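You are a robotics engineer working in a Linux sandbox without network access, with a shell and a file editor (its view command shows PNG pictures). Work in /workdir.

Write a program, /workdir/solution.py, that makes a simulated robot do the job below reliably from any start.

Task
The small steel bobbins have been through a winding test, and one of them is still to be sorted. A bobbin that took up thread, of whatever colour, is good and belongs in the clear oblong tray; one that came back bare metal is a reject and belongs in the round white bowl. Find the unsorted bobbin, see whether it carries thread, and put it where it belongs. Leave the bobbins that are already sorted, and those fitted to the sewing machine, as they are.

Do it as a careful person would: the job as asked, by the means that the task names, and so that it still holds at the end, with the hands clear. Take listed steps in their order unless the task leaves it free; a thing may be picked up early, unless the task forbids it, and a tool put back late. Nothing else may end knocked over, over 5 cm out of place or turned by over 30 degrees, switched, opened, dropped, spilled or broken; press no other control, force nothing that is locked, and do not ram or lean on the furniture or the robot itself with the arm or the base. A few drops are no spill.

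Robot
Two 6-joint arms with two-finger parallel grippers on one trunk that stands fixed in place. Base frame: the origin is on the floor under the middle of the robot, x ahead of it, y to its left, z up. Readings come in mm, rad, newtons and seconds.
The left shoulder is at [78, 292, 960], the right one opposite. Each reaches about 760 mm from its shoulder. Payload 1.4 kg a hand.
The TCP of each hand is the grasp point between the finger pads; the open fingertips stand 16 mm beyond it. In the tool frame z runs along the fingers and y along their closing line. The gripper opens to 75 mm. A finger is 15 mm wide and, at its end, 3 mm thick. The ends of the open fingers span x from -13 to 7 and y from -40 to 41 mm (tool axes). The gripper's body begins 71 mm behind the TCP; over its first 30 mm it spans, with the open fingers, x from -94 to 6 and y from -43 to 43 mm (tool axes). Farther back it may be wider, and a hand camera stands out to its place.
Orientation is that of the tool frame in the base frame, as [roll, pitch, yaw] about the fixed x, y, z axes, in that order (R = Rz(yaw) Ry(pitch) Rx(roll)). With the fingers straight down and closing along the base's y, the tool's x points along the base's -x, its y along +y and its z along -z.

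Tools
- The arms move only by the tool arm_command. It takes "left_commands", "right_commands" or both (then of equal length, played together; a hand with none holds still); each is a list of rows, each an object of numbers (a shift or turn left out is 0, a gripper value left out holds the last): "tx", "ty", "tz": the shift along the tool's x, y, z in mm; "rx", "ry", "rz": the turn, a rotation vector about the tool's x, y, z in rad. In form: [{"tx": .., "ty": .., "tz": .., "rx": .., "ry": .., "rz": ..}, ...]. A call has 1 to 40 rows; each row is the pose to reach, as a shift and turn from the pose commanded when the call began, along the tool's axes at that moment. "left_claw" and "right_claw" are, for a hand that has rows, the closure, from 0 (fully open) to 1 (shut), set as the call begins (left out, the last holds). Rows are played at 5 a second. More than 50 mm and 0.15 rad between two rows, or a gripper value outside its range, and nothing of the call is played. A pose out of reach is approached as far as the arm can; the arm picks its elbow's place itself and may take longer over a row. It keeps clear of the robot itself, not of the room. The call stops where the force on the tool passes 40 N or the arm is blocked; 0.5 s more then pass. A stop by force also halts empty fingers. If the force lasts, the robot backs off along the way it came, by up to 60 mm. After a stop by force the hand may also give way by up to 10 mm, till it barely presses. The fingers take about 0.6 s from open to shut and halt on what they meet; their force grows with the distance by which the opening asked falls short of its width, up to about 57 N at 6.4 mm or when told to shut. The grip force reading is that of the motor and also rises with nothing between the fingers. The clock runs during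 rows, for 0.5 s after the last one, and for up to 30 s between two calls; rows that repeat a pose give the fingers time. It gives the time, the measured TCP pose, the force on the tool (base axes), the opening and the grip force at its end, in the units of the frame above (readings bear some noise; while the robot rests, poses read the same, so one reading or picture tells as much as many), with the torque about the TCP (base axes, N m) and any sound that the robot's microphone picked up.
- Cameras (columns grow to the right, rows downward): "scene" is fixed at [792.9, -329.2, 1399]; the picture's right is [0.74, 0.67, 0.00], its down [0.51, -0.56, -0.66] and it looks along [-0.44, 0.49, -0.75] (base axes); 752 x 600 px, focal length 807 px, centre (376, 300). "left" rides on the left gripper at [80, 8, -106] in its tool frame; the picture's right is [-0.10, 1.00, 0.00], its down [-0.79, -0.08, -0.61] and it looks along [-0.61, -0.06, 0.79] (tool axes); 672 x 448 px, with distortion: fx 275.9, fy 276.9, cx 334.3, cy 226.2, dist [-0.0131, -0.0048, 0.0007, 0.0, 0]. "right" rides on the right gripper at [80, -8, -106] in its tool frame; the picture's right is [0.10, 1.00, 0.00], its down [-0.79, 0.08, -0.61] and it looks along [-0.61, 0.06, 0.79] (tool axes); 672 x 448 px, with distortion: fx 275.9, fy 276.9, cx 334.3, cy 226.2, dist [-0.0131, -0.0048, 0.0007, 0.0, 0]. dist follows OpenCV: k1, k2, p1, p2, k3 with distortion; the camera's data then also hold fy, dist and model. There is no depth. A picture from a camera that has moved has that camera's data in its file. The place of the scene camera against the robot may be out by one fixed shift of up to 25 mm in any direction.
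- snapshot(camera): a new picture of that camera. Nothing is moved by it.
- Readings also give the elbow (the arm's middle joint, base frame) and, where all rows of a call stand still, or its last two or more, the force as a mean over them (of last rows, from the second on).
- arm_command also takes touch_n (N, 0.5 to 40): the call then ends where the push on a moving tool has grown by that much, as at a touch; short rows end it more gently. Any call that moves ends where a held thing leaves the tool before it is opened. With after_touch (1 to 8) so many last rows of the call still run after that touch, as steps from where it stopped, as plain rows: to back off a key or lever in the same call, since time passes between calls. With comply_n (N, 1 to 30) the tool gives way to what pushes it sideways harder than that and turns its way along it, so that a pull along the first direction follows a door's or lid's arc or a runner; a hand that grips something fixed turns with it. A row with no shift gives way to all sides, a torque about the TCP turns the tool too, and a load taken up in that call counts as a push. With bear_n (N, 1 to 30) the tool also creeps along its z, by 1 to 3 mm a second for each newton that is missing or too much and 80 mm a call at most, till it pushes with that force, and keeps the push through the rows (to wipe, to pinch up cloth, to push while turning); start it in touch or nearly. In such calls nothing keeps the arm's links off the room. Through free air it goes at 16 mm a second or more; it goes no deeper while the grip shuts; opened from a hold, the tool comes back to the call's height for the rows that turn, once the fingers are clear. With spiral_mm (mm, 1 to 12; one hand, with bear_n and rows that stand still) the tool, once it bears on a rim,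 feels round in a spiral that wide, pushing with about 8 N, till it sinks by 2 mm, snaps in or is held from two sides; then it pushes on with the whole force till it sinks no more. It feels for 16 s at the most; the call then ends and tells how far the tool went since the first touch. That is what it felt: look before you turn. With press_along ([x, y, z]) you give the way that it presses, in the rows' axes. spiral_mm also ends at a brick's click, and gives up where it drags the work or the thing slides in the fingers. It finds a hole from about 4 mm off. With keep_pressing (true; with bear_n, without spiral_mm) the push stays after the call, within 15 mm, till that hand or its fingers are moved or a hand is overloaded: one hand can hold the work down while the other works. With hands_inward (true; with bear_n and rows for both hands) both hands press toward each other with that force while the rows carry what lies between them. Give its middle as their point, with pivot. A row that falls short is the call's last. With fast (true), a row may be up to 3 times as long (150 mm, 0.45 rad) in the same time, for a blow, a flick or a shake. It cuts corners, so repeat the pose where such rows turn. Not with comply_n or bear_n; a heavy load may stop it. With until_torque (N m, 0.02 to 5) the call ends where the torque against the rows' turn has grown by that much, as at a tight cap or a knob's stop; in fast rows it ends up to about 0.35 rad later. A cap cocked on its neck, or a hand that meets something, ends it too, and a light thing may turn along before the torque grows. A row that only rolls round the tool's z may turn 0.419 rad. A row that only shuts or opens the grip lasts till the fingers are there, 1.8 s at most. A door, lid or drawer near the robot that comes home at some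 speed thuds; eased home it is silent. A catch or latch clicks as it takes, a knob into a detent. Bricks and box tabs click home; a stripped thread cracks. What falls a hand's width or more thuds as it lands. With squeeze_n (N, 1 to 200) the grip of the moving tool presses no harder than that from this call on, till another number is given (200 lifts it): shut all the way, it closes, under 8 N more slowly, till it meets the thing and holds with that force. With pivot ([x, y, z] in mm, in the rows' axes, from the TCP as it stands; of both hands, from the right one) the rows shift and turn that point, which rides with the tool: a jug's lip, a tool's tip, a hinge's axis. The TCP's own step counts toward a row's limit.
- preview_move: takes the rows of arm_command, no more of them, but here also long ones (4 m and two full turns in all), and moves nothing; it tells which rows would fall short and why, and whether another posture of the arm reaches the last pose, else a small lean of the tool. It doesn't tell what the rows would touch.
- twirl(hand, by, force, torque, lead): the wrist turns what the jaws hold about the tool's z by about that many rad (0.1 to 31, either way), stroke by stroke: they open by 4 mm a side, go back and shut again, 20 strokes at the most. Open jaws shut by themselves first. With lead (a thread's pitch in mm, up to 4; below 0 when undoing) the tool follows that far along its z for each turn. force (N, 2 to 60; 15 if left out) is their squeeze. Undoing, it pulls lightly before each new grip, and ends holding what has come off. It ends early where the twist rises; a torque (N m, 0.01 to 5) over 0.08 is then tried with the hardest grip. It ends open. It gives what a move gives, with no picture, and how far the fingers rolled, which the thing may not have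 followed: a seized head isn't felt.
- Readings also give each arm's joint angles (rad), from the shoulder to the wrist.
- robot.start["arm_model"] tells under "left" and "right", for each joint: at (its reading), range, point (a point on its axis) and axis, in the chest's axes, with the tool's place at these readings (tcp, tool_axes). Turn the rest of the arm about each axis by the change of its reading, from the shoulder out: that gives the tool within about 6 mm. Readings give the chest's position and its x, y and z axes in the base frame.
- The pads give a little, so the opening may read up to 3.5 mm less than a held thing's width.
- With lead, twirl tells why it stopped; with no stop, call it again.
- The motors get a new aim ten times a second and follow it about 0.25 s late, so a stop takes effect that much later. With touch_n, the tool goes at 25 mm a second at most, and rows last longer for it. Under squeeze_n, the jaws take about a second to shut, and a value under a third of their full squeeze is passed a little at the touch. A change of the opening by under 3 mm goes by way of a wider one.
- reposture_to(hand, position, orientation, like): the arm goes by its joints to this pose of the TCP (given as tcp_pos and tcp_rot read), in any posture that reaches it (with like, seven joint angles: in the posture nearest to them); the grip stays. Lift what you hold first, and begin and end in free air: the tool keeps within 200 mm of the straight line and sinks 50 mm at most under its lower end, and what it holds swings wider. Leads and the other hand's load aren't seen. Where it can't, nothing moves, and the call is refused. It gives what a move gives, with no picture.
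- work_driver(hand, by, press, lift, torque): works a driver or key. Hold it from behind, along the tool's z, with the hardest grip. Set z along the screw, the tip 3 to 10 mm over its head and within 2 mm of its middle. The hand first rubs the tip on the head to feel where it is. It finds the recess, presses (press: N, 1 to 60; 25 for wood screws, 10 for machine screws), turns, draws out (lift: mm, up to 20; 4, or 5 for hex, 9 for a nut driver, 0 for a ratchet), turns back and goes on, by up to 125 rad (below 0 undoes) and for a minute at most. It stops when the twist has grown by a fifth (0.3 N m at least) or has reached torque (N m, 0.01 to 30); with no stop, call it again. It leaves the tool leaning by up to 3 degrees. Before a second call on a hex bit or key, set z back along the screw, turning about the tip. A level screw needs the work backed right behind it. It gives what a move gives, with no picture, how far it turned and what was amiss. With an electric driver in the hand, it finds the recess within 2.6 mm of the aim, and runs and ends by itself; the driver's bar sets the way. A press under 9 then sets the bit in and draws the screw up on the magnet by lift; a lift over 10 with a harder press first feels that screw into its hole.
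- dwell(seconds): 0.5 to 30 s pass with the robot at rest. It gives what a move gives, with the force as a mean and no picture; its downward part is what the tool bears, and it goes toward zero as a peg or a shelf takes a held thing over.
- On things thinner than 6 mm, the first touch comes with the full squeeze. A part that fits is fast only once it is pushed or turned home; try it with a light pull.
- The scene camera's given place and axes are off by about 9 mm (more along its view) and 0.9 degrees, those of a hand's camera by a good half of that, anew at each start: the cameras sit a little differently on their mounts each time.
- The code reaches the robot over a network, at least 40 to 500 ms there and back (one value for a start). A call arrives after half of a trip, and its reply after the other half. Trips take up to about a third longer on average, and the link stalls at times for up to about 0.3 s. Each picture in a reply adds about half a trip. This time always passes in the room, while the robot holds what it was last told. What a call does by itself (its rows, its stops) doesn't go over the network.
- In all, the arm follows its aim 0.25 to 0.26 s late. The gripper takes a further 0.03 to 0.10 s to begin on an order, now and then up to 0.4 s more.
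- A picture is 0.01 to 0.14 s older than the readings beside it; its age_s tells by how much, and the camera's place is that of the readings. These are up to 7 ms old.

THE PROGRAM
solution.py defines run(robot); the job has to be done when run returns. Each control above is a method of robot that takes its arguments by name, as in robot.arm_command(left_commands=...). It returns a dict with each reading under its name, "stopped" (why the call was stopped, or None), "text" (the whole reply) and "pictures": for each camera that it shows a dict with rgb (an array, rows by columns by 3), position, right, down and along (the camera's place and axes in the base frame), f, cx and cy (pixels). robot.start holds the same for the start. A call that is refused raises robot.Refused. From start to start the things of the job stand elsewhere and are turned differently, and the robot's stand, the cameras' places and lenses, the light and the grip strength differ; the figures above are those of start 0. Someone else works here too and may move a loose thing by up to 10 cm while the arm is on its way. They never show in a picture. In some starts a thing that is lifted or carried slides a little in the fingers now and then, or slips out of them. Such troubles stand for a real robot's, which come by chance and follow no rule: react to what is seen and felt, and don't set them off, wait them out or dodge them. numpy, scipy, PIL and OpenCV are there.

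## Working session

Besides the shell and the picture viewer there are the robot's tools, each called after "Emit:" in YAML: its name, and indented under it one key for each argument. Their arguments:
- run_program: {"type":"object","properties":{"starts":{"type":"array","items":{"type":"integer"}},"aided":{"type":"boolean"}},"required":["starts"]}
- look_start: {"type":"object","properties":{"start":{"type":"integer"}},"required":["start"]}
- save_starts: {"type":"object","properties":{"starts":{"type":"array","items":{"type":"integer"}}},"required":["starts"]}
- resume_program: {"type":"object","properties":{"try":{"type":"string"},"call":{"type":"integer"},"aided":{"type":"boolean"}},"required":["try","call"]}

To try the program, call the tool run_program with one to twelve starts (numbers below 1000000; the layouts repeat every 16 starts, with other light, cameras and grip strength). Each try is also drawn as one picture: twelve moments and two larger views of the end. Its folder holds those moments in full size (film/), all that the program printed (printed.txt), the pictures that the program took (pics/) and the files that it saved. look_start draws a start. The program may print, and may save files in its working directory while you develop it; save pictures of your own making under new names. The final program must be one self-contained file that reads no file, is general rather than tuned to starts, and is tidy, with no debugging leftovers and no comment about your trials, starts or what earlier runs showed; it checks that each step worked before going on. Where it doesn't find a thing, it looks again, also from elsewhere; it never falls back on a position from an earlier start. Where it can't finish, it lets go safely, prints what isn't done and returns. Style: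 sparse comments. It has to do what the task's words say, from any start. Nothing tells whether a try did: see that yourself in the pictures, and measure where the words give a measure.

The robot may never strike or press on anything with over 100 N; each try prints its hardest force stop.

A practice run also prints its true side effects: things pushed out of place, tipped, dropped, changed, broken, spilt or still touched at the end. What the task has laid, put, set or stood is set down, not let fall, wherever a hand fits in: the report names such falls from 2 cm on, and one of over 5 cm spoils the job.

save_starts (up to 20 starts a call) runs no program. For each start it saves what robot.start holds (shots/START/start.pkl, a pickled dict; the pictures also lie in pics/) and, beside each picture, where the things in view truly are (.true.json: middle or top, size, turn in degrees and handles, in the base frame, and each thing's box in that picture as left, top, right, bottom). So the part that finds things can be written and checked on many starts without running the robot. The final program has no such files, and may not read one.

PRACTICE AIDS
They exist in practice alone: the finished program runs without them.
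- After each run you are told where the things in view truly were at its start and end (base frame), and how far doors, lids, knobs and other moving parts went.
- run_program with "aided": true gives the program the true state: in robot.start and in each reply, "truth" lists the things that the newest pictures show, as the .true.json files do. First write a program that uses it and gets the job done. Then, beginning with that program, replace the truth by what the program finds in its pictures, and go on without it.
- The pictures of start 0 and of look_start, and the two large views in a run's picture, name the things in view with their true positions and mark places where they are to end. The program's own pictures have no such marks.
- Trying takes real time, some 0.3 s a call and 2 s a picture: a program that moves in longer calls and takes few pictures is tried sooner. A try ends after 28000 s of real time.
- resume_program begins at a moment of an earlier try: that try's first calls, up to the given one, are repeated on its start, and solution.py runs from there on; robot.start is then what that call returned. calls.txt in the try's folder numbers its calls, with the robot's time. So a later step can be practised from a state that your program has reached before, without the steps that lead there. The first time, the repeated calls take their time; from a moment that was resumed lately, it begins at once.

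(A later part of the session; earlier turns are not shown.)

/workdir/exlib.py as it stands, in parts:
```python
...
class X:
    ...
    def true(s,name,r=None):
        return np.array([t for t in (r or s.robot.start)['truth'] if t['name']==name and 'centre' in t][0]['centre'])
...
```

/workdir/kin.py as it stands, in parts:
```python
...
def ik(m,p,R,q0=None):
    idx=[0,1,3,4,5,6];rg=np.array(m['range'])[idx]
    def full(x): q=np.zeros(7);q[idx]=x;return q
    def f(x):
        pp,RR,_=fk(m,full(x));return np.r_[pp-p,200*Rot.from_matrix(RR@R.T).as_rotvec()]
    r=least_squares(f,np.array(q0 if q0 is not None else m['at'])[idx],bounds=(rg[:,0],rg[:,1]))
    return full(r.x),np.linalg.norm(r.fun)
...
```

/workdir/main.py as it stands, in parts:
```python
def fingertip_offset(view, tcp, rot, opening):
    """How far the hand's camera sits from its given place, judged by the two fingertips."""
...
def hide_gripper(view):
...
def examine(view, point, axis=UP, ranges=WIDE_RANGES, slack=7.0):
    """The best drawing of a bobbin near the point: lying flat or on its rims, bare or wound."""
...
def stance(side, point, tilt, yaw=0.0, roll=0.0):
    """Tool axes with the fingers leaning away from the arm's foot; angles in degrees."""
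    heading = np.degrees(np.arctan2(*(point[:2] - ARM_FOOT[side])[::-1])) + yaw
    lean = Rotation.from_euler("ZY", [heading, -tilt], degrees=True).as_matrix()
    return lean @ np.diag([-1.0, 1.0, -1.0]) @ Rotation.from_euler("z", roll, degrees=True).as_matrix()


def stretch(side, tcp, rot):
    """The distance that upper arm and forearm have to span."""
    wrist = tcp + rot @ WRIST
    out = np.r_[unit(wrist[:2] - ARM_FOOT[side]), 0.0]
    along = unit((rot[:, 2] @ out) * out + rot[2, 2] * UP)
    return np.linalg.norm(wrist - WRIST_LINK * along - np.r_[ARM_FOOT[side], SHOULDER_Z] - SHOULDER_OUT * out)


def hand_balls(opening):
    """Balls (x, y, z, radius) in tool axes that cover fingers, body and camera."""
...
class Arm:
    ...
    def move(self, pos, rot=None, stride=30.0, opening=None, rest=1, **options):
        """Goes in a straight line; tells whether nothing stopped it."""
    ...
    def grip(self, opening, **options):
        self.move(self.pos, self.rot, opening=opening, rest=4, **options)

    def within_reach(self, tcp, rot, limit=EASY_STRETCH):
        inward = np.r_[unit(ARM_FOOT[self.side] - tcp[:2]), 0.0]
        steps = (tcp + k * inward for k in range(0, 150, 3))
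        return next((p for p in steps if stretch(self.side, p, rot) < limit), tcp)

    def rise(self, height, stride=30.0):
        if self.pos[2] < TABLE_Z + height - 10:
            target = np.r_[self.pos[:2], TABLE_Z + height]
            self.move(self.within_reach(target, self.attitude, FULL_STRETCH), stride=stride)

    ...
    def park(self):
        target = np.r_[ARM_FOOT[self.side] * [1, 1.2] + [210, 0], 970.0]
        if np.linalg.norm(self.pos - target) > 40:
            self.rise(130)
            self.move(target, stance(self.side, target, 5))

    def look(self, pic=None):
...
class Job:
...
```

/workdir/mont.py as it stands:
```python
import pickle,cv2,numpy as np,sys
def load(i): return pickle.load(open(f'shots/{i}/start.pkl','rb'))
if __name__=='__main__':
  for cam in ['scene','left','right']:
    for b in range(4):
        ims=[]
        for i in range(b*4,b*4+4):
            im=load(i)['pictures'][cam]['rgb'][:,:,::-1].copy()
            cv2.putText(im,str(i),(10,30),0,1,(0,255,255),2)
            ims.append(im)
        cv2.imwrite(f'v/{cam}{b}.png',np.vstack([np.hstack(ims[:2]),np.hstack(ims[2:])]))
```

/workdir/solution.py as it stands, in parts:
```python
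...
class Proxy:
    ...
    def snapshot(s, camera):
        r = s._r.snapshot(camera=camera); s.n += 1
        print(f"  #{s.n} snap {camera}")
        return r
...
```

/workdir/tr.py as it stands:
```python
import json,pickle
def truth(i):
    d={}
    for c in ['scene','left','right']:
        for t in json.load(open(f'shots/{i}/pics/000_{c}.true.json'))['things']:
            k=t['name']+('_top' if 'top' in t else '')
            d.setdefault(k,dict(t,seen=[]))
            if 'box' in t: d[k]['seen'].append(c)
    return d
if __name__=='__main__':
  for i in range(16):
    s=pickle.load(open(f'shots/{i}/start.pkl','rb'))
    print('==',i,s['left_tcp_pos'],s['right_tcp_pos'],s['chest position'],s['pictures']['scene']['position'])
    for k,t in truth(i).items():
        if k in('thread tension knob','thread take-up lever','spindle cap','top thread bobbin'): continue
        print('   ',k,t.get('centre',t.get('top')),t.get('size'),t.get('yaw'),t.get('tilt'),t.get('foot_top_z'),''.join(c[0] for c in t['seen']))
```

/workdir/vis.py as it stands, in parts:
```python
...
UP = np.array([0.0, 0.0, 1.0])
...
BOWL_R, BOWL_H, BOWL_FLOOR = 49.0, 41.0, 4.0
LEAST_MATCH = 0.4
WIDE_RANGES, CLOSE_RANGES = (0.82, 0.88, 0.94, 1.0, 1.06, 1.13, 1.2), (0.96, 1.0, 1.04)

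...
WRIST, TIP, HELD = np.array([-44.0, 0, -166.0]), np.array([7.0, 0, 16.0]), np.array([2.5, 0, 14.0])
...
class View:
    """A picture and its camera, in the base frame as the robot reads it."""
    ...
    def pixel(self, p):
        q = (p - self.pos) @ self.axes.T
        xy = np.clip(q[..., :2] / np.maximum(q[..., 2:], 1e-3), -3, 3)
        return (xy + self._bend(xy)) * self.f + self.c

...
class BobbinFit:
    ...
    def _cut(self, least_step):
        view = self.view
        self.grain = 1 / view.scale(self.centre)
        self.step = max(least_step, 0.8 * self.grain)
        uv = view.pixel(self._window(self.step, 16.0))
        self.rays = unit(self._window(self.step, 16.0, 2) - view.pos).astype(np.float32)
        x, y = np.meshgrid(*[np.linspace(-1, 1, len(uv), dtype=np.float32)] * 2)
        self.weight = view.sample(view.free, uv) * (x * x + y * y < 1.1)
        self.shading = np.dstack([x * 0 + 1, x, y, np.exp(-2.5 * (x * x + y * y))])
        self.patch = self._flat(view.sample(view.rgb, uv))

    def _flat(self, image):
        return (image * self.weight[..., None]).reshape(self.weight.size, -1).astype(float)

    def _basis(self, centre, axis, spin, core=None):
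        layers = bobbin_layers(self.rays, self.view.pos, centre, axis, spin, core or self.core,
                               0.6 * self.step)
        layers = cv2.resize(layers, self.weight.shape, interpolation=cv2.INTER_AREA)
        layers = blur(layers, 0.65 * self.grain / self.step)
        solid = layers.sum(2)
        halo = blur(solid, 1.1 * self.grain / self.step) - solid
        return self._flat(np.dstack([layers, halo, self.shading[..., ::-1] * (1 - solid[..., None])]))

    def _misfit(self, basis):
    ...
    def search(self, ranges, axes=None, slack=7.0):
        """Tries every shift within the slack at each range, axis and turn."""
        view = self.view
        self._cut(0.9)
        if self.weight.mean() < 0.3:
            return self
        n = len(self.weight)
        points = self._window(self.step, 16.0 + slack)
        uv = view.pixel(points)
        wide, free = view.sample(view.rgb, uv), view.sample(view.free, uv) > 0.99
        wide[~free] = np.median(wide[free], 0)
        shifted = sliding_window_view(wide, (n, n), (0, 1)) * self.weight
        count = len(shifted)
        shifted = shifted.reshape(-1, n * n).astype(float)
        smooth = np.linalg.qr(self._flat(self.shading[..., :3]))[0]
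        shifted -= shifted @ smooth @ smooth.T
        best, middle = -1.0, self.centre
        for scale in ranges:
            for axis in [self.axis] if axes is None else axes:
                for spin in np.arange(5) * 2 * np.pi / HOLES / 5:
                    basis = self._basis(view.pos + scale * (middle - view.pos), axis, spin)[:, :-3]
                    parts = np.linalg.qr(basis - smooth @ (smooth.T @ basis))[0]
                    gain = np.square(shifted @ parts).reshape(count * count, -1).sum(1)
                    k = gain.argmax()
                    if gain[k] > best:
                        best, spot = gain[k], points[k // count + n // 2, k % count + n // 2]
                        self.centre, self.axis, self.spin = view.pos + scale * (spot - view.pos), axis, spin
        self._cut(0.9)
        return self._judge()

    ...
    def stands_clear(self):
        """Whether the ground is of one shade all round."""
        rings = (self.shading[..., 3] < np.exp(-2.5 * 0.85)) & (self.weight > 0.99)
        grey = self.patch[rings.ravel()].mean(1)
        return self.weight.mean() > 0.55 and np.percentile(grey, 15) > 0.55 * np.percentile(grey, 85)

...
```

View /workdir/v/t.png

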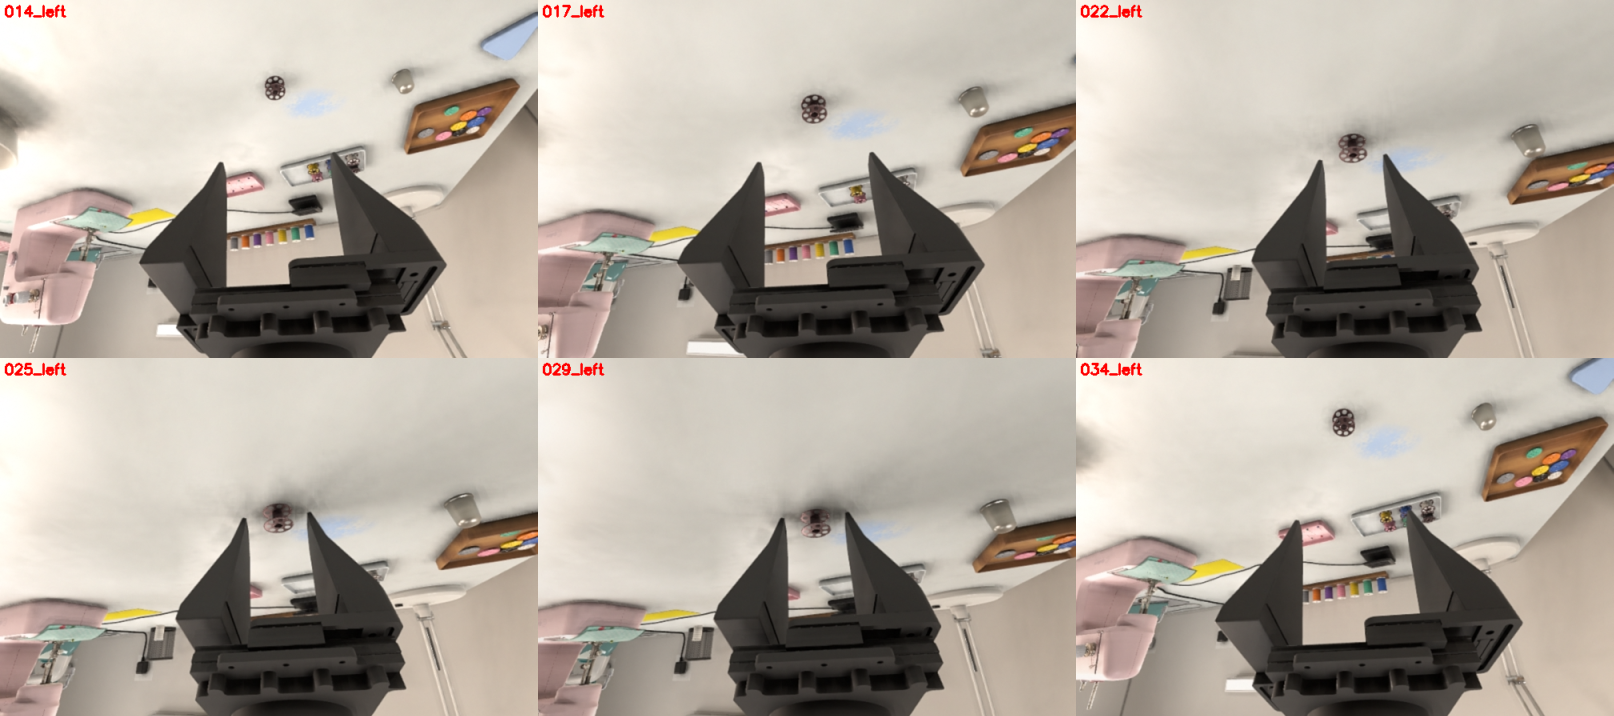

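```bash
cd /workdir; export OMP_NUM_THREADS=1 OPENBLAS_NUM_THREADS=1; cat runs/011_start35/pics/029_left.json | tr -d ' \n' | cut -c1-600; echo; cat > rp.py <<'E'
import json,re,glob,numpy as np,cv2
exec(open('vis.py').read()); exec(open('main.py').read())
def pic(path):
    j=json.load(open(path[:-4]+'.json')); j['rgb']=cv2.imread(path)[...,::-1].copy(); return j
def tracks(run):
    """(png, last centre, axis, logged match) of each track call"""
    pngs=sorted(p for p in glob.glob(run+'/pics/*.png') if not p.split('/')[-1].startswith('000'))
    k=-1;last=None;out=[];L=open(run+'/full.txt').read().splitlines()
    for i,l in enumerate(L):
        if ' snap ' in l:
            k+=1
            nxt=L[i+1]
            if 'fit track' in nxt or 'no longer' in nxt:
                m=float(nxt.split(']')[-1].split()[0]) if 'fit' in nxt else None
                out.append((pngs[k],last[0],last[1],m))
        if '   fit ' in l:
            a=re.findall(r'\[([^\]]*)\]',l);last=[np.array(x.split(),float) for x in a]
    return out
def handview(png,run):
    side='left' if 'left' in png else 'right'
    def pose(v):
        s=1 if side=='left' else -1
        A=np.array([[-0.1*s,1,0],[-0.79,-0.08*s,-0.61],[-0.61,-0.06*s,0.79]]);u,_,w=np.linalg.svd(A);A=u@w
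        R=v.axes.T@A; return v.pos-R@[80,8*s,-106],R
    v0=View(pic(f'{run}/pics/000_{side}.png'));off=fingertip_offset(v0,*pose(v0),75.0)
    v=View(pic(png));p,R=pose(v)
    if off is not None: v.pos=v.pos+R@off
    hide_gripper(v);return v
E
cat > t7.py <<'E'
from rp import *
import pickle
D=[]
for run in sorted(glob.glob('runs/00[89]_*')+glob.glob('runs/011_*')):
    s=run+': '
    for png,c,a,m in tracks(run):
        v=handview(png,run);f=examine(v,c,a,CLOSE_RANGES,9.0)
        s+=f"{f.match:.2f}{'' if m else '!'} "
        D.append((png,run,c,a,m,f.centre,f.match))
    print(s)
pickle.dump(D,open('o.pkl','wb'))
E
time python3 t7.py
```

```text
{"position":[491.8,166.5,830.8],"right":[0.3972,0.9168,0.0417],"down":[0.4064,-0.2165,0.8876],"along":[0.8228,-0.3356,-0.4586],"f":275.9,"cx":334.3,"cy":226.2,"fy":276.9,"dist":[-0.0131,-0.0048,0.0007,0.0,0],"model":"radial","age_s":0.09}

runs/008_start1: 0.81 0.70 0.70 
runs/008_start11: 0.00! 0.84 0.68 0.66 
runs/008_start15: 0.89 0.66 0.62 0.89 0.88 0.81 
runs/008_start3: 0.90 0.02! 0.78 0.80 0.76 
runs/008_start5: 0.88 0.89 0.72 
runs/008_start7: 0.86 0.80 0.56 0.89 0.89 0.83 
runs/009_start18: 0.88 0.85 0.73 
runs/009_start20: 0.84 0.83 0.73 0.73 0.73 
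runs/009_start22: 0.84 0.74 0.66 0.67 0.64 0.80 0.74 0.68 
runs/009_start24: 0.03! 0.87 0.88 0.70 
runs/009_start25: 0.87 0.86 0.74 
runs/009_start26: 0.86 0.80 0.53 0.82 0.81 0.75 
runs/009_start28: 0.89 0.87 0.78 
runs/009_start29: 0.87 0.86 0.60 
runs/009_start30: 0.88 -0.02! 0.86 0.87 0.70 
runs/009_start32: 0.88 0.84 0.70 
runs/011_start22: 0.84 0.02! 0.77 0.71 0.71 
runs/011_start26: 0.85 0.78 0.54 0.86 0.80 0.76 
runs/011_start29: 0.84 0.81 0.61 
runs/011_start35: 0.00! 0.87 0.73 0.46 0.05! 0.88 0.84 0.01! 0.89 0.81 0.01! 0.88 0.82 0.04! 0.89 0.77 0.01! 0.87 0.83 0.02! 0.89 0.79 0.03! 0.88 0.81 0.02! 0.89 0.80 0.03! 
real	0m53.683s
user	0m51.086s
sys	0m1.903s
```

```bash
cd /workdir; export OMP_NUM_THREADS=1 OPENBLAS_NUM_THREADS=1; cat > t8.py <<'E'
from rp import *
import pickle
D=pickle.load(open('o.pkl','rb'))
D=[d for d in D if d[6]<0.65 and (d[6]>0.1 or '35' in d[1])][:14]
ims=[]
for png,run,c,a,m,c2,m2 in D:
    v=handview(png,run);u=v.pixel(c).round().astype(int);u2=v.pixel(c2)
    im=cv2.resize(v.rgb[max(u[1]-36,0):u[1]+36,u[0]-36:u[0]+36].astype(np.uint8),(216,216),interpolation=cv2.INTER_CUBIC)[...,::-1].copy()
    cv2.drawMarker(im,tuple(((u2-u+36.5)*3).astype(int).tolist()),(0,255,0),0,8);cv2.putText(im,f"{m2:.2f}",(2,14),0,.5,(0,0,255));ims.append(im)
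while len(ims)%7: ims.append(ims[0]*0)
cv2.imwrite('v/t.png',np.vstack([np.hstack(ims[i:i+7]) for i in range(0,len(ims),7)]))
E
python3 t8.py
```

```text
(no output)
```

View /workdir/v/t.png

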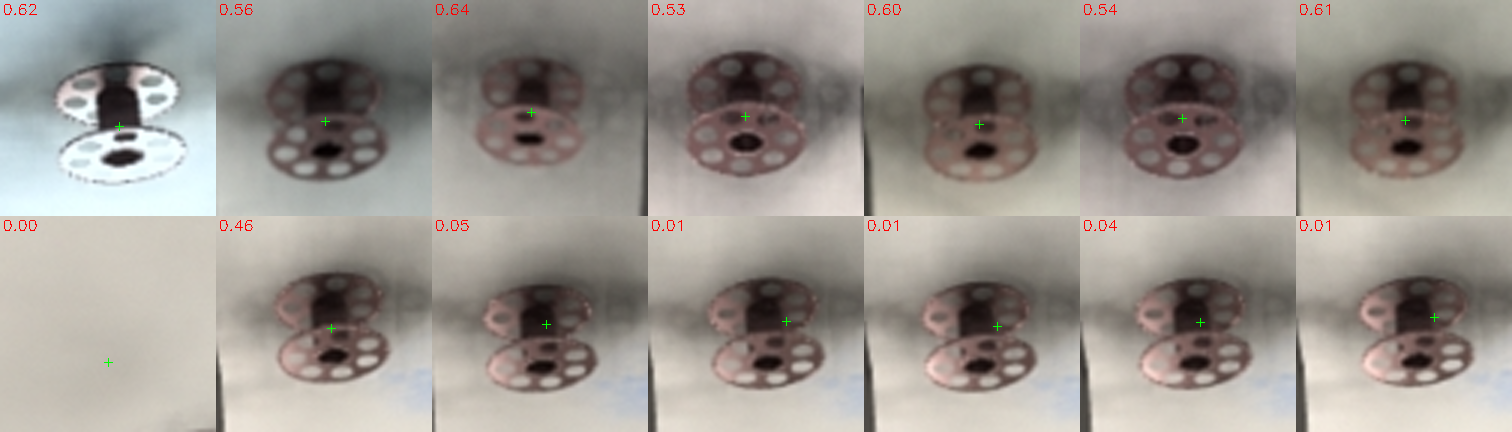

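```bash
cd /workdir; export OMP_NUM_THREADS=1 OPENBLAS_NUM_THREADS=1; cp vis.py vis_ok1.py; python3 - <<'E'
v=open('vis.py').read()
v=v.replace("""        self.shading = np.dstack([x * 0 + 1, x, y, np.exp(-2.5 * (x * x + y * y))])
""","""        self.out, self.slopes = np.hypot(x, y), [x, y] if self.grain < FINE_GRAIN else []
        order = 4 if self.slopes else 1
        self.shading = np.dstack([x ** i * y ** j for i in range(order + 1) for j in range(order + 1 - i)])
""")
v=v.replace("""        return self._flat(np.dstack([layers, halo, self.shading[..., ::-1] * (1 - solid[..., None])]))
""","""        sheen = [layers[..., k] * slope for k in (1, 3) for slope in self.slopes]
        ground = np.dstack([np.exp(-2.5 * self.out ** 2), self.shading]) * (1 - solid[..., None])
        return self._flat(np.dstack([layers, halo, *sheen, ground]))
""")
v=v.replace("np.linalg.qr(self._flat(self.shading[..., :3]))[0]","np.linalg.qr(self._flat(self.shading))[0]")
v=v.replace("""                    basis = self._basis(view.pos + scale * (middle - view.pos), axis, spin)[:, :-3]
""","""                    basis = self._basis(view.pos + scale * (middle - view.pos), axis, spin)[:, :-smooth.shape[1]]
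""")
v=v.replace("rings = (self.shading[..., 3] < np.exp(-2.5 * 0.85)) & (self.weight > 0.99)","rings = (self.out > 0.92) & (self.weight > 0.99)")
v=v.replace("LEAST_MATCH = 0.4\n","LEAST_MATCH, FINE_GRAIN = 0.4, 0.62\n")
open('vis.py','w').write(v)
E
cp o.pkl o1.pkl; time python3 t7.py; python3 - <<'E'
import pickle,numpy as np
A=pickle.load(open('o1.pkl','rb'));B=pickle.load(open('o.pkl','rb'))
for D in (A,B):
    d=np.array([x[5]-x[2] for x in D if x[6]>0.3]);print(len(d),d.mean(0).round(2),d.std(0).round(2))
E
```

```text
runs/008_start1: 0.87 0.74 0.75 
runs/008_start11: 0.05! 0.89 0.79 0.71 
runs/008_start15: 0.92 0.78 0.69 0.91 0.89 0.85 
runs/008_start3: 0.90 0.44! 0.86 0.86 0.84 
runs/008_start5: 0.92 0.91 0.80 
runs/008_start7: 0.86 0.89 0.82 0.92 0.92 0.86 
runs/009_start18: 0.88 0.90 0.82 
runs/009_start20: 0.87 0.87 0.80 0.80 0.80 
runs/009_start22: 0.84 0.81 0.76 0.77 0.75 0.80 0.83 0.83 
runs/009_start24: 0.02! 0.90 0.90 0.72 
runs/009_start25: 0.87 0.88 0.76 
runs/009_start26: 0.89 0.87 0.72 0.82 0.88 0.87 
runs/009_start28: 0.93 0.92 0.85 
runs/009_start29: 0.87 0.89 0.79 
runs/009_start30: 0.88 0.11! 0.86 0.90 0.76 
runs/009_start32: 0.88 0.89 0.78 
runs/011_start22: 0.84 0.17! 0.87 0.84 0.83 
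runs/011_start26: 0.89 0.83 0.75 0.86 0.89 0.86 
runs/011_start29: 0.84 0.85 0.78 
runs/011_start35: 0.00! 0.87 0.87 0.80 0.75! 0.88 0.90 0.77! 0.89 0.89 0.75! 0.88 0.89 0.72! 0.89 0.87 0.74! 0.87 0.90 0.77! 0.89 0.89 0.74! 0.88 0.89 0.75! 0.89 0.89 0.72! 
98 [0.13 0.45 1.53] [1.63 1.83 1.32]
108 [0.37 0.55 1.46] [2.66 1.69 1.85]
real	0m53.213s
user	0m51.528s
sys	0m1.423s
```

```bash
cd /workdir; python3 - <<'E'
import pickle,numpy as np,glob
np.set_printoptions(suppress=True,linewidth=160)
B=pickle.load(open('o.pkl','rb'))
print([(x[0][5:],(x[5]-x[2]).round(1),round(x[6],2)) for x in B if np.linalg.norm(x[5]-x[2])>7 and x[6]>0.1])
for f in sorted(glob.glob('runs/011_*/lags.pkl')):
    L=pickle.load(open(f,'rb'))
    for side in ('left','right'):
        M=[l for l in L if l[0]==side and l[5][2]>778 and 3<np.linalg.norm(l[1][:3])<120]
        if len(M)<3: continue
        T=np.array([l[2] for l in M]);G=np.array([l[3] for l in M])*1000
        s=''
        for j in (0,1,3,4,5):
            for sg in (1,-1):
                k=T[:,j]*sg>0.008
                s+=f" {'j%d'%j if sg>0 else ''} {np.median(G[k,j]):.0f}±{G[k,j].std():.0f}" if k.any() else ' -'
        E=np.array([l[4] for l in M])
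        print(f[9:17],side[0],len(M),s,'| err',E.mean(0).round(1),E.std(0).round(1))
E
for s in 22 26 29; do echo == $s; awk '/^rim/{p=1} p' runs/011_start$s/full.txt | cut -c1-110 | grep -v -e snap -e "  err" | head -16; done
```

```text
[('008_start11/pics/019_left.png', array([-4.4, -6.3,  2.7]), 0.89), ('008_start3/pics/010_left.png', array([ 23.1,  -2.9, -11.7]), 0.44), ('009_start30/pics/010_right.png', array([ 0.4, -0.6,  9.8]), 0.11), ('011_start22/pics/010_right.png', array([10.1,  3. , -2.2]), 0.17)]
start22/ r 12  j0 3±2 - j1 11±7  -11±3 j3 2±12  -16±11 j4 14±3  -3±9 j5 4±0  -1±0 | err [ 0.3  0.3 -0.6] [0.8 1.2 2.2]
start26/ l 6  j0 3±0 - j1 8±4  -16±2 j3 5±7  -6±4 j4 3±1  -12±6 -  -6±0 | err [ 0.7  0.3 -1.2] [0.4 0.6 0.7]
start26/ r 8  j0 2±0 - j1 11±9  -19±1 j3 8±5  -5±4 j4 2±2  -8±5 j5 1±0 - | err [ 0.4  0.1 -0.7] [0.7 0.4 2.1]
start29/ l 9  j0 3±0  -3±1 j1 16±3  -17±2 j3 -5±8  -7±5 j4 5±5  4±7 - - | err [-0.1  0.2 -1.9] [1.  0.6 1.2]
start35/ l 42  j0 4±0  -2±0 j1 9±12  -22±5 j3 8±9  -9±15 j4 6±10  -9±5 - - | err [-0.   0.1 -1.6] [1.4 0.7 2.7]
== 22
rim [ 428.1 -190.7  791.8] [-0.003 -0.038  0.999]
  #26 r t47.0 pos[426.7, -192.3, 831.9] F[-3.8, -1.3, 0.6] o19.5 g18.1 
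rim [ 425.7 -188.1  790.9] [-0.005 -0.034  0.999]
  #28 r t49.4 pos[422.9, -186.2, 780.7] F[-0.3, 0.1, 2.4] o19.5 g17.3 
  #29 r t50.4 pos[423.1, -188.1, 776.2] F[-1.7, -0.4, 2.8] o19.5 g17.8 
   lower [-0.1 -0.4  2.1]
  #30 r t51.3 pos[424.0, -186.4, 776.2] F[-0.9, 0.3, 4.6] o19.5 g17.8 
   lower [0.8 1.3 2.1]
  #31 r t52.3 pos[424.9, -187.4, 776.0] F[-0.4, -0.2, 4.9] o19.5 g17.6 
   lower [1.7 0.3 1.9]
  #32 r t53.9 pos[425.6, -186.7, 776.7] F[-1.1, -0.4, 0.5] o31.2 g0.1 
  #33 r t56.0 pos[427.4, -186.7, 850.5] F[-0.1, -1.2, -2.5] o31.2 g0.0 
  #34 r t57.0 pos[425.8, -187.8, 851.1] F[4.6, 1.0, -0.5] o75.0 g0.0 
in bowl 0.6534982362151194 [ 5.1  4.5 -1.2]
  #36 r t59.6 pos[424.9, -187.1, 879.6] F[0.4, -1.0, -2.5] o75.0 g0.1 
  #37 r t62.1 pos[266.3, -361.0, 970.3] F[0.5, 0.6, -1.7] o75.0 g0.0 
== 26
rim [ 568.4 -125.6  789.3] [-0.018  0.009  1.   ]
  #36 r t66.1 pos[564.8, -126.7, 826.1] F[8.6, 3.6, -1.4] o19.2 g18.7 
rim [ 568.2 -123.8  789.8] [0.005 0.024 1.   ]
  #38 r t68.5 pos[565.2, -124.8, 779.3] F[-0.5, -0.1, 1.5] o19.2 g19.1 
  #39 r t69.5 pos[564.9, -125.8, 775.9] F[-2.4, -1.1, 2.0] o19.2 g19.4 
   lower [-0.4 -0.2  3.8]
  #40 r t70.6 pos[564.9, -125.4, 771.7] F[-1.5, 0.3, 1.2] o19.2 g19.2 
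   lower [-0.4  0.2 -0.4]
  #41 r t71.6 pos[566.4, -125.5, 771.2] F[0.2, 1.5, 2.4] o19.2 g18.7 
   lower [ 1.1  0.1 -0.9]
  #42 r t73.3 pos[566.7, -125.4, 771.5] F[-1.9, 0.3, -0.9] o31.2 g0.0 
  #43 r t75.6 pos[567.2, -124.8, 843.4] F[0.1, -0.4, -2.8] o31.3 g0.1 
  #44 r t76.7 pos[569.6, -123.8, 852.0] F[-1.2, 0.1, -0.2] o74.9 g0.1 
in bowl 0.6331119602573441 [ 1.2 -2.2 -1. ]
  #46 r t79.4 pos[569.9, -124.2, 882.3] F[-3.5, -0.8, -1.8] o74.9 g0.0 
  #47 r t83.0 pos[274.1, -362.8, 974.2] F[2.5, -0.5, 0.5] o74.9 g0.1 
== 29
rim [441.8  31.4 794.9] [-0.028  0.019  0.999]
  #15 l t29.8 pos[437.6, 34.7, 829.9] F[3.3, -0.3, -2.1] o19.3 g16.6 
rim [441.   33.5 795.5] [-0.031  0.049  0.998]
  #17 l t32.4 pos[440.3, 33.2, 784.3] F[2.9, -2.0, 1.5] o19.3 g15.7 
  #18 l t33.7 pos[440.0, 33.6, 778.9] F[-1.2, -0.2, 1.9] o19.3 g16.0 
   lower [0.2 0.2 1.2]
  #19 l t34.9 pos[440.1, 33.2, 776.4] F[0.9, -0.5, 4.0] o19.3 g16.2 
   lower [ 0.3 -0.2 -1.3]
  #20 l t36.2 pos[440.5, 33.6, 776.1] F[-0.4, 0.0, 5.4] o19.3 g16.3 
   lower [ 0.7  0.2 -1.6]
  #21 l t38.1 pos[442.2, 33.3, 776.6] F[-1.1, 0.2, 0.1] o31.5 g0.2 
  #22 l t40.5 pos[443.5, 33.3, 849.7] F[-0.9, 0.1, -3.1] o31.5 g0.1 
  #23 l t41.8 pos[439.7, 33.4, 854.3] F[6.2, -3.2, 1.0] o75.0 g0.1 
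in bowl 0.7307934462041316 [ 0.8 -2.  -0.8]
  #25 l t45.3 pos[440.5, 33.9, 878.8] F[0.4, 0.0, -2.2] o75.0 g0.1 
  #26 l t48.9 pos[267.5, 362.1, 969.2] F[0.3, -1.1, -1.8] o75.0 g0.0 
```

```bash
cd /workdir; grep -v "  err" runs/011_start22/full.txt | cut -c1-120 | head -22; for r in runs/008_start3 runs/008_start11 runs/009_start24 runs/009_start30 runs/011_start35; do echo $r; grep -B4 -A9 -m1 "Looking" $r/full.txt | grep -e fit -e Looking -e " t[0-9]" | cut -c1-70 | awk '{printf "%s; ", $0} END {print ""}' | sed 's/  */ /g; s/F\[[^;]*;/;/g'; done
```

```text
   fit loose_bobbin [335.1 123.6 756.1] [0.024 0.004 1.   ] 0.84 3.45
  #1 l t5.5 pos[269.9, 361.1, 969.0] F[2.4, -0.3, -0.3] o75.1 g0.0 
  #2 r t9.1 pos[331.5, 118.1, 866.3] F[-3.4, -5.5, -0.5] o74.8 g0.0 
  #3 snap right
   fit loose_bobbin [348.4 161.1 760.5] [ 0.01  -0.018  1.   ] 0.8 3.45
  #4 r t11.5 pos[347.8, 160.5, 832.1] F[-3.7, -7.5, -0.7] o74.8 g0.0 
  #5 snap right
   fit track [346.4 160.4 760.9] [ 0.016 -0.029  0.999] 0.85 3.45
  #6 r t14.6 pos[348.2, 159.9, 830.8] F[2.6, 2.2, -0.4] o42.0 g0.1 
  #7 r t16.0 pos[345.3, 158.2, 791.4] F[-1.6, -4.2, 2.5] o42.0 g0.1 
  #8 snap right
Looking again: the bobbin is no longer where it was
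  #9 r t18.0 pos[345.6, 157.3, 790.7] F[0.2, -1.1, -0.6] o42.0 g0.0 
  #10 r t20.2 pos[346.3, 157.5, 867.3] F[0.1, -0.6, -2.9] o42.0 g0.1 
  #11 r t21.8 pos[346.3, 157.3, 866.7] F[0.2, 0.7, -0.5] o75.2 g0.1 
  #12 snap right
   fit loose_bobbin [357.3 245.7 764.4] [ 0.015 -0.026  1.   ] 0.76 3.45
  #13 r t25.1 pos[349.3, 233.8, 865.9] F[-4.5, -7.1, -0.1] o75.2 g0.1 
  #14 snap right
   fit loose_bobbin [352.3 246.4 764.4] [ 0.03  -0.027  0.999] 0.74 3.45
  #15 r t27.6 pos[349.6, 243.2, 833.8] F[0.3, 0.5, 0.7] o75.2 g0.1 
  #16 snap right
runs/008_start3
 fit track [551.1 115.9 751.3] [0.021 0.005 1. ] 0.9 3.45; #6 l t14.5 pos[547.8, 115.0, 823.6] ; #7 l t15.9 pos[549.2, 116.1, 786.8] ; Looking again: the bobbin is no longer where it was; #9 l t17.9 pos[549.1, 116.1, 786.6] ; #10 l t19.1 pos[553.3, 114.5, 805.0] ; #11 l t20.9 pos[549.2, 116.2, 858.4] ; #12 l t22.7 pos[550.3, 115.9, 860.8] ; fit loose_bobbin [509.4 142.3 783.2] [ 0.005 -0.014 1. ] 0.81 3.; #15 l t39.2 pos[489.8, 174.0, 864.9] ; 
runs/008_start11
 fit loose_bobbin [605.2 87.1 756.2] [0.01 0.022 1. ] 0.88 3.45; #4 l t13.4 pos[601.6, 88.3, 831.1] ; Looking again: the bobbin is no longer where it was; #6 l t16.1 pos[602.5, 88.4, 830.0] ; #7 l t17.4 pos[605.9, 87.1, 851.4] ; #8 l t18.8 pos[598.3, 90.3, 858.7] ; #9 l t20.7 pos[598.5, 90.3, 859.0] ; fit loose_bobbin [563.9 119.7 760.2] [-0. 0.02 1. ] 0.82 3.45; #12 l t33.8 pos[560.4, 125.3, 861.6] ; 
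runs/009_start24
 fit loose_bobbin [484.6 137.4 754.3] [-0.01 0.002 1. ] 0.87 3.; #4 l t14.2 pos[480.7, 138.0, 829.1] ; Looking again: the bobbin is no longer where it was; #6 l t17.3 pos[480.3, 138.2, 828.6] ; #7 l t18.7 pos[483.4, 136.7, 839.3] ; #8 l t20.2 pos[481.7, 137.6, 861.6] ; #9 l t22.5 pos[481.7, 137.2, 861.8] ; fit loose_bobbin [425.8 95.5 754.6] [-0.017 -0.008 1. ] 0.83 3.; #11 l t26.0 pos[480.8, 137.7, 871.2] ; #12 l t29.2 pos[268.9, 358.4, 966.2] ; #13 r t33.7 pos[425.9, 93.3, 873.7] ; 
runs/009_start30
 fit track [427. 66.1 759.4] [-0.036 -0.048 0.998] 0.88 3.45; #6 r t15.9 pos[429.3, 65.3, 834.6] ; #7 r t17.4 pos[426.5, 64.2, 792.1] ; Looking again: the bobbin is no longer where it was; #9 r t19.8 pos[426.5, 64.0, 791.5] ; #10 r t21.1 pos[431.6, 67.5, 811.5] ; #11 r t23.0 pos[429.0, 64.2, 859.2] ; #12 r t25.1 pos[429.0, 64.4, 859.5] ; fit loose_bobbin [383.7 33.8 756.9] [-0.036 -0.026 0.999] 0.64 3.; #14 r t30.9 pos[383.0, 31.6, 864.1] ; fit loose_bobbin [384.9 34.1 758.7] [-0.013 -0.036 0.999] 0.87 3.; 
runs/011_start35
 fit loose_bobbin [549.3 114.3 749.4] [0.024 0.007 1. ] 0.89 3.45; #4 l t13.0 pos[544.8, 116.5, 814.6] ; Looking again: the bobbin is no longer where it was; #6 l t15.8 pos[544.9, 117.3, 814.8] ; #7 l t17.8 pos[545.5, 117.7, 867.1] ; #8 l t19.7 pos[544.9, 118.2, 866.3] ; fit loose_bobbin [603.9 115.9 749.4] [0.043 0.019 0.999] 0.87 3.45; #10 l t23.4 pos[577.8, 124.7, 870.0] ; 
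```

```bash
cd /workdir; export OMP_NUM_THREADS=1 OPENBLAS_NUM_THREADS=1; cat > t9.py <<'E'
from rp import *
from kin import ik
from mont import load
m=load(0)['arm_model']['left']
balls=hand_balls(21.0)
for x in (738,788):
  for y in (87,137,187):
    p=np.array([x,y,754+11.0])
    for sg in (1,-1):
      best=None
      for tilt in range(30,85):
        for roll in range(0,91,5):
            rot=stance('left',p,tilt,0,sg*roll);tcp=p-rot@HELD
            B=tcp+balls[:,:3]@rot.T;h=B[:,2]-balls[:,3]-750
            far=balls[:,2]<-30
            if h[far].min()>14 and all(stretch('left',tcp+k*UP,rot)<500 for k in (0,50)):
                best=(tilt,sg*roll,h.round(0)[[1,2,3,10,11,12]],h[far].min().round(0),round(ik(m,tcp,rot)[1],2),ik(m,tcp,rot)[0].round(2),(rot@[80,8,-106]).round(0));break
        if best: break
      print(x,y,best)
E
python3 t9.py; python3 - <<'E'
from tr import truth
import json,glob
for i in range(16):
    T=json.load(open(f'shots/{i}/pics/000_left.true.json')) if glob.glob(f'shots/{i}/pics/000_left.true.json') else None
    t=truth(i)
    print(i,{k:v for k,v in t.items() if 'tray' in k and 'bobbin' in k} if isinstance(t,dict) else type(t),end='; ')
E
```

```text
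738 87 (50, 90, array([26., 39., 41.,  6., 12., 14.]), np.float64(19.0), np.float64(0.0), array([ 0.39,  1.38,  0.  ,  0.76,  0.13,  1.63, -1.52]), array([-49.,  99.,  74.]))
738 87 (50, -90, array([ 6., 12., 14., 26., 39., 41.]), np.float64(19.0), np.float64(0.0), array([0.22, 1.38, 0.  , 0.76, 0.13, 1.51, 1.52]), array([-106.,  -50.,   62.]))
738 137 (46, 90, array([27., 40., 42.,  7., 14., 16.]), np.float64(23.0), np.float64(0.0), array([ 0.32,  1.34,  0.  ,  0.79,  0.21,  1.63, -1.51]), array([-50.,  94.,  79.]))
738 137 (46, -90, array([ 7., 14., 16., 27., 40., 42.]), np.float64(23.0), np.float64(0.0), array([0.15, 1.34, 0.  , 0.79, 0.21, 1.51, 1.51]), array([-98., -59.,  68.]))
738 187 (43, 90, array([27., 40., 42.,  8., 16., 18.]), np.float64(26.0), np.float64(0.0), array([ 0.25,  1.31,  0.  ,  0.8 ,  0.28,  1.63, -1.51]), array([-52.,  90.,  83.]))
738 187 (43, -90, array([ 8., 16., 18., 27., 40., 42.]), np.float64(26.0), np.float64(0.0), array([0.08, 1.31, 0.  , 0.8 , 0.28, 1.51, 1.51]), array([-90., -66.,  72.]))
788 87 None
788 87 None
788 137 None
788 137 None
788 187 None
788 187 None
0 {}; 1 {}; 2 {}; 3 {}; 4 {}; 5 {}; 6 {}; 7 {}; 8 {}; 9 {}; 10 {}; 11 {}; 12 {}; 13 {}; 14 {}; 15 {}; 
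```

```bash
cd /workdir; export OMP_NUM_THREADS=1 OPENBLAS_NUM_THREADS=1; cat > t9.py <<'E'
from rp import *
from kin import ik
from mont import load
m=load(0)['arm_model']['left']
balls=hand_balls(21.0)
for x in (738,780,788):
  for y in (87,137,187):
    p=np.array([x,y,754+11.0]);res=[]
    for tilt in range(30,91):
        for roll in range(0,121,5):
            rot=stance('left',p,tilt,0,roll);tcp=p-rot@HELD
            B=tcp+balls[:,:3]@rot.T;h=B[:,2]-balls[:,3]-750
            far=balls[:,2]<-30
            if all(stretch('left',tcp+k*UP,rot)<504 for k in (0,40)):
                res.append((round(h[far].min(),1),tilt,roll,h.round(0)[9:].tolist(),tcp,rot))
    if res:
        b=max(res,key=lambda r:r[0]);print(x,y,b[:4],round(ik(m,*b[4:])[1],2),ik(m,*b[4:])[0][3].round(2))
    else: print(x,y,None)
E
python3 t9.py; cat tr.py; grep -l "bobbin tray" shots/*/pics/*.true.json | head -40 | tr '\n' ' '
```

```text
738 87 (np.float64(21.8), 54, 55, [4.0, 9.0, 16.0, 28.0, 22.0, 42.0, 66.0, 35.0, 72.0, 26.0, 65.0]) 0.0 0.7
738 137 (np.float64(26.3), 51, 50, [5.0, 11.0, 18.0, 31.0, 26.0, 48.0, 73.0, 42.0, 81.0, 29.0, 70.0]) 0.0 0.75
738 187 (np.float64(30.7), 48, 45, [6.0, 13.0, 21.0, 35.0, 31.0, 53.0, 80.0, 48.0, 90.0, 31.0, 74.0]) 0.0 0.72
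780 87 (np.float64(-6.2), 76, 70, [0.0, -1.0, -2.0, 7.0, -6.0, 8.0, 26.0, -6.0, 20.0, -6.0, 22.0]) 0.0 0.68
780 137 (np.float64(7.3), 65, 65, [2.0, 4.0, 6.0, 17.0, 7.0, 23.0, 45.0, 14.0, 44.0, 12.0, 45.0]) 0.0 0.7
780 187 (np.float64(13.1), 61, 60, [3.0, 6.0, 10.0, 22.0, 13.0, 32.0, 55.0, 22.0, 57.0, 16.0, 52.0]) 0.0 0.72
788 87 None
788 137 (np.float64(0.9), 70, 65, [1.0, 2.0, 3.0, 14.0, 2.0, 18.0, 40.0, 6.0, 37.0, 1.0, 34.0]) 0.0 0.69
788 187 (np.float64(8.7), 64, 60, [3.0, 5.0, 8.0, 20.0, 10.0, 29.0, 52.0, 17.0, 53.0, 9.0, 45.0]) 0.0 0.68
import json,pickle
def truth(i):
    d={}
    for c in ['scene','left','right']:
        for t in json.load(open(f'shots/{i}/pics/000_{c}.true.json'))['things']:
            k=t['name']+('_top' if 'top' in t else '')
            d.setdefault(k,dict(t,seen=[]))
            if 'box' in t: d[k]['seen'].append(c)
    return d
if __name__=='__main__':
  for i in range(16):
    s=pickle.load(open(f'shots/{i}/start.pkl','rb'))
    print('==',i,s['left_tcp_pos'],s['right_tcp_pos'],s['chest position'],s['pictures']['scene']['position'])
    for k,t in truth(i).items():
        if k in('thread tension knob','thread take-up lever','spindle cap','top thread bobbin'): continue
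        print('   ',k,t.get('centre',t.get('top')),t.get('size'),t.get('yaw'),t.get('tilt'),t.get('foot_top_z'),''.join(c[0] for c in t['seen']))
```

```bash
cd /workdir; python3 - <<'E'
from tr import truth
for i in range(16):
    T={}
    for k in range(i,76,16): T.update(truth(k))
    f=lambda n:T[n]['centre'][:2] if n in T else None
    print(i,f('bobbin tray'),f('thimble'),f('empty bobbin'),f('bead bowl'))
E
cat vis.py main.py > solution.py; cat >> solution.py <<'E'
import pickle
def DEBUG(*a): pass
def run(robot):
    job=Job(robot);L=[]
    arm=job.arms['left'];job.arms['right'].park();arm.look(robot.start['pictures']['left'])
    tray=None
    def snap(tag):
        nonlocal tray
        r=robot.snapshot(camera='left');v=arm.look(r['pictures']['left'])
        for t in r['truth']:
            if t['name']=='bobbin tray' and 'centre' in t: tray=np.array(t['centre'])
        p=dict(r['pictures']['left']);p['position']=v.pos
        L.append((tag,p,r['truth'],arm.pos,arm.rot))
    for x,y,h,t in ((400,200,190,15),(520,170,150,28),(540,220,190,45)):
        p=np.array([x,y,750.+h]);arm.move(p,stance('left',p,t));snap('look')
    arm.grip(21.0)
    s=np.r_[tray[:2]+[-4,-47],765];t=52 if tray[0]<770 else 64
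    rot=stance('left',s,t,0,t)
    for h in (110,60,30):
        arm.move(arm.within_reach(s+h*UP-rot@HELD,rot,504),rot);snap('pre%d'%h)
    arm.rise(130)
    pickle.dump(L,open('tray.pkl','wb'))
E
```

```text
0 None [650.0, 290.0] [428.0, 101.0] [576.0, -81.0]
1 None [650.0, 290.0] [536.0, 70.0] [591.0, -23.0]
2 None [600.0, 240.0] [429.0, -9.0] [479.0, -158.0]
3 None [650.0, 240.0] [551.0, 116.0] [498.0, -195.0]
4 None [600.0, 290.0] [340.0, 29.0] [534.0, -110.0]
5 None [650.0, 240.0] [525.0, -31.0] [573.0, -254.0]
6 None [600.0, 290.0] [352.0, 151.0] [428.0, -192.0]
7 None [700.0, 290.0] [581.0, 193.0] [608.0, -108.0]
8 None [600.0, 290.0] [481.0, 141.0] [437.0, -167.0]
9 None [650.0, 240.0] [495.0, 60.0] [428.0, -225.0]
10 None [650.0, 340.0] [519.0, 250.0] [569.0, -121.0]
11 None None [607.0, 100.0] [541.0, -55.0]
12 None [650.0, 240.0] [472.0, 2.0] [407.0, -148.0]
13 None [650.0, 340.0] [508.0, 197.0] [444.0, 44.0]
14 None [650.0, 290.0] [429.0, 50.0] [521.0, -26.0]
15 None [700.0, 340.0] [633.0, 125.0] [638.0, -140.0]
```

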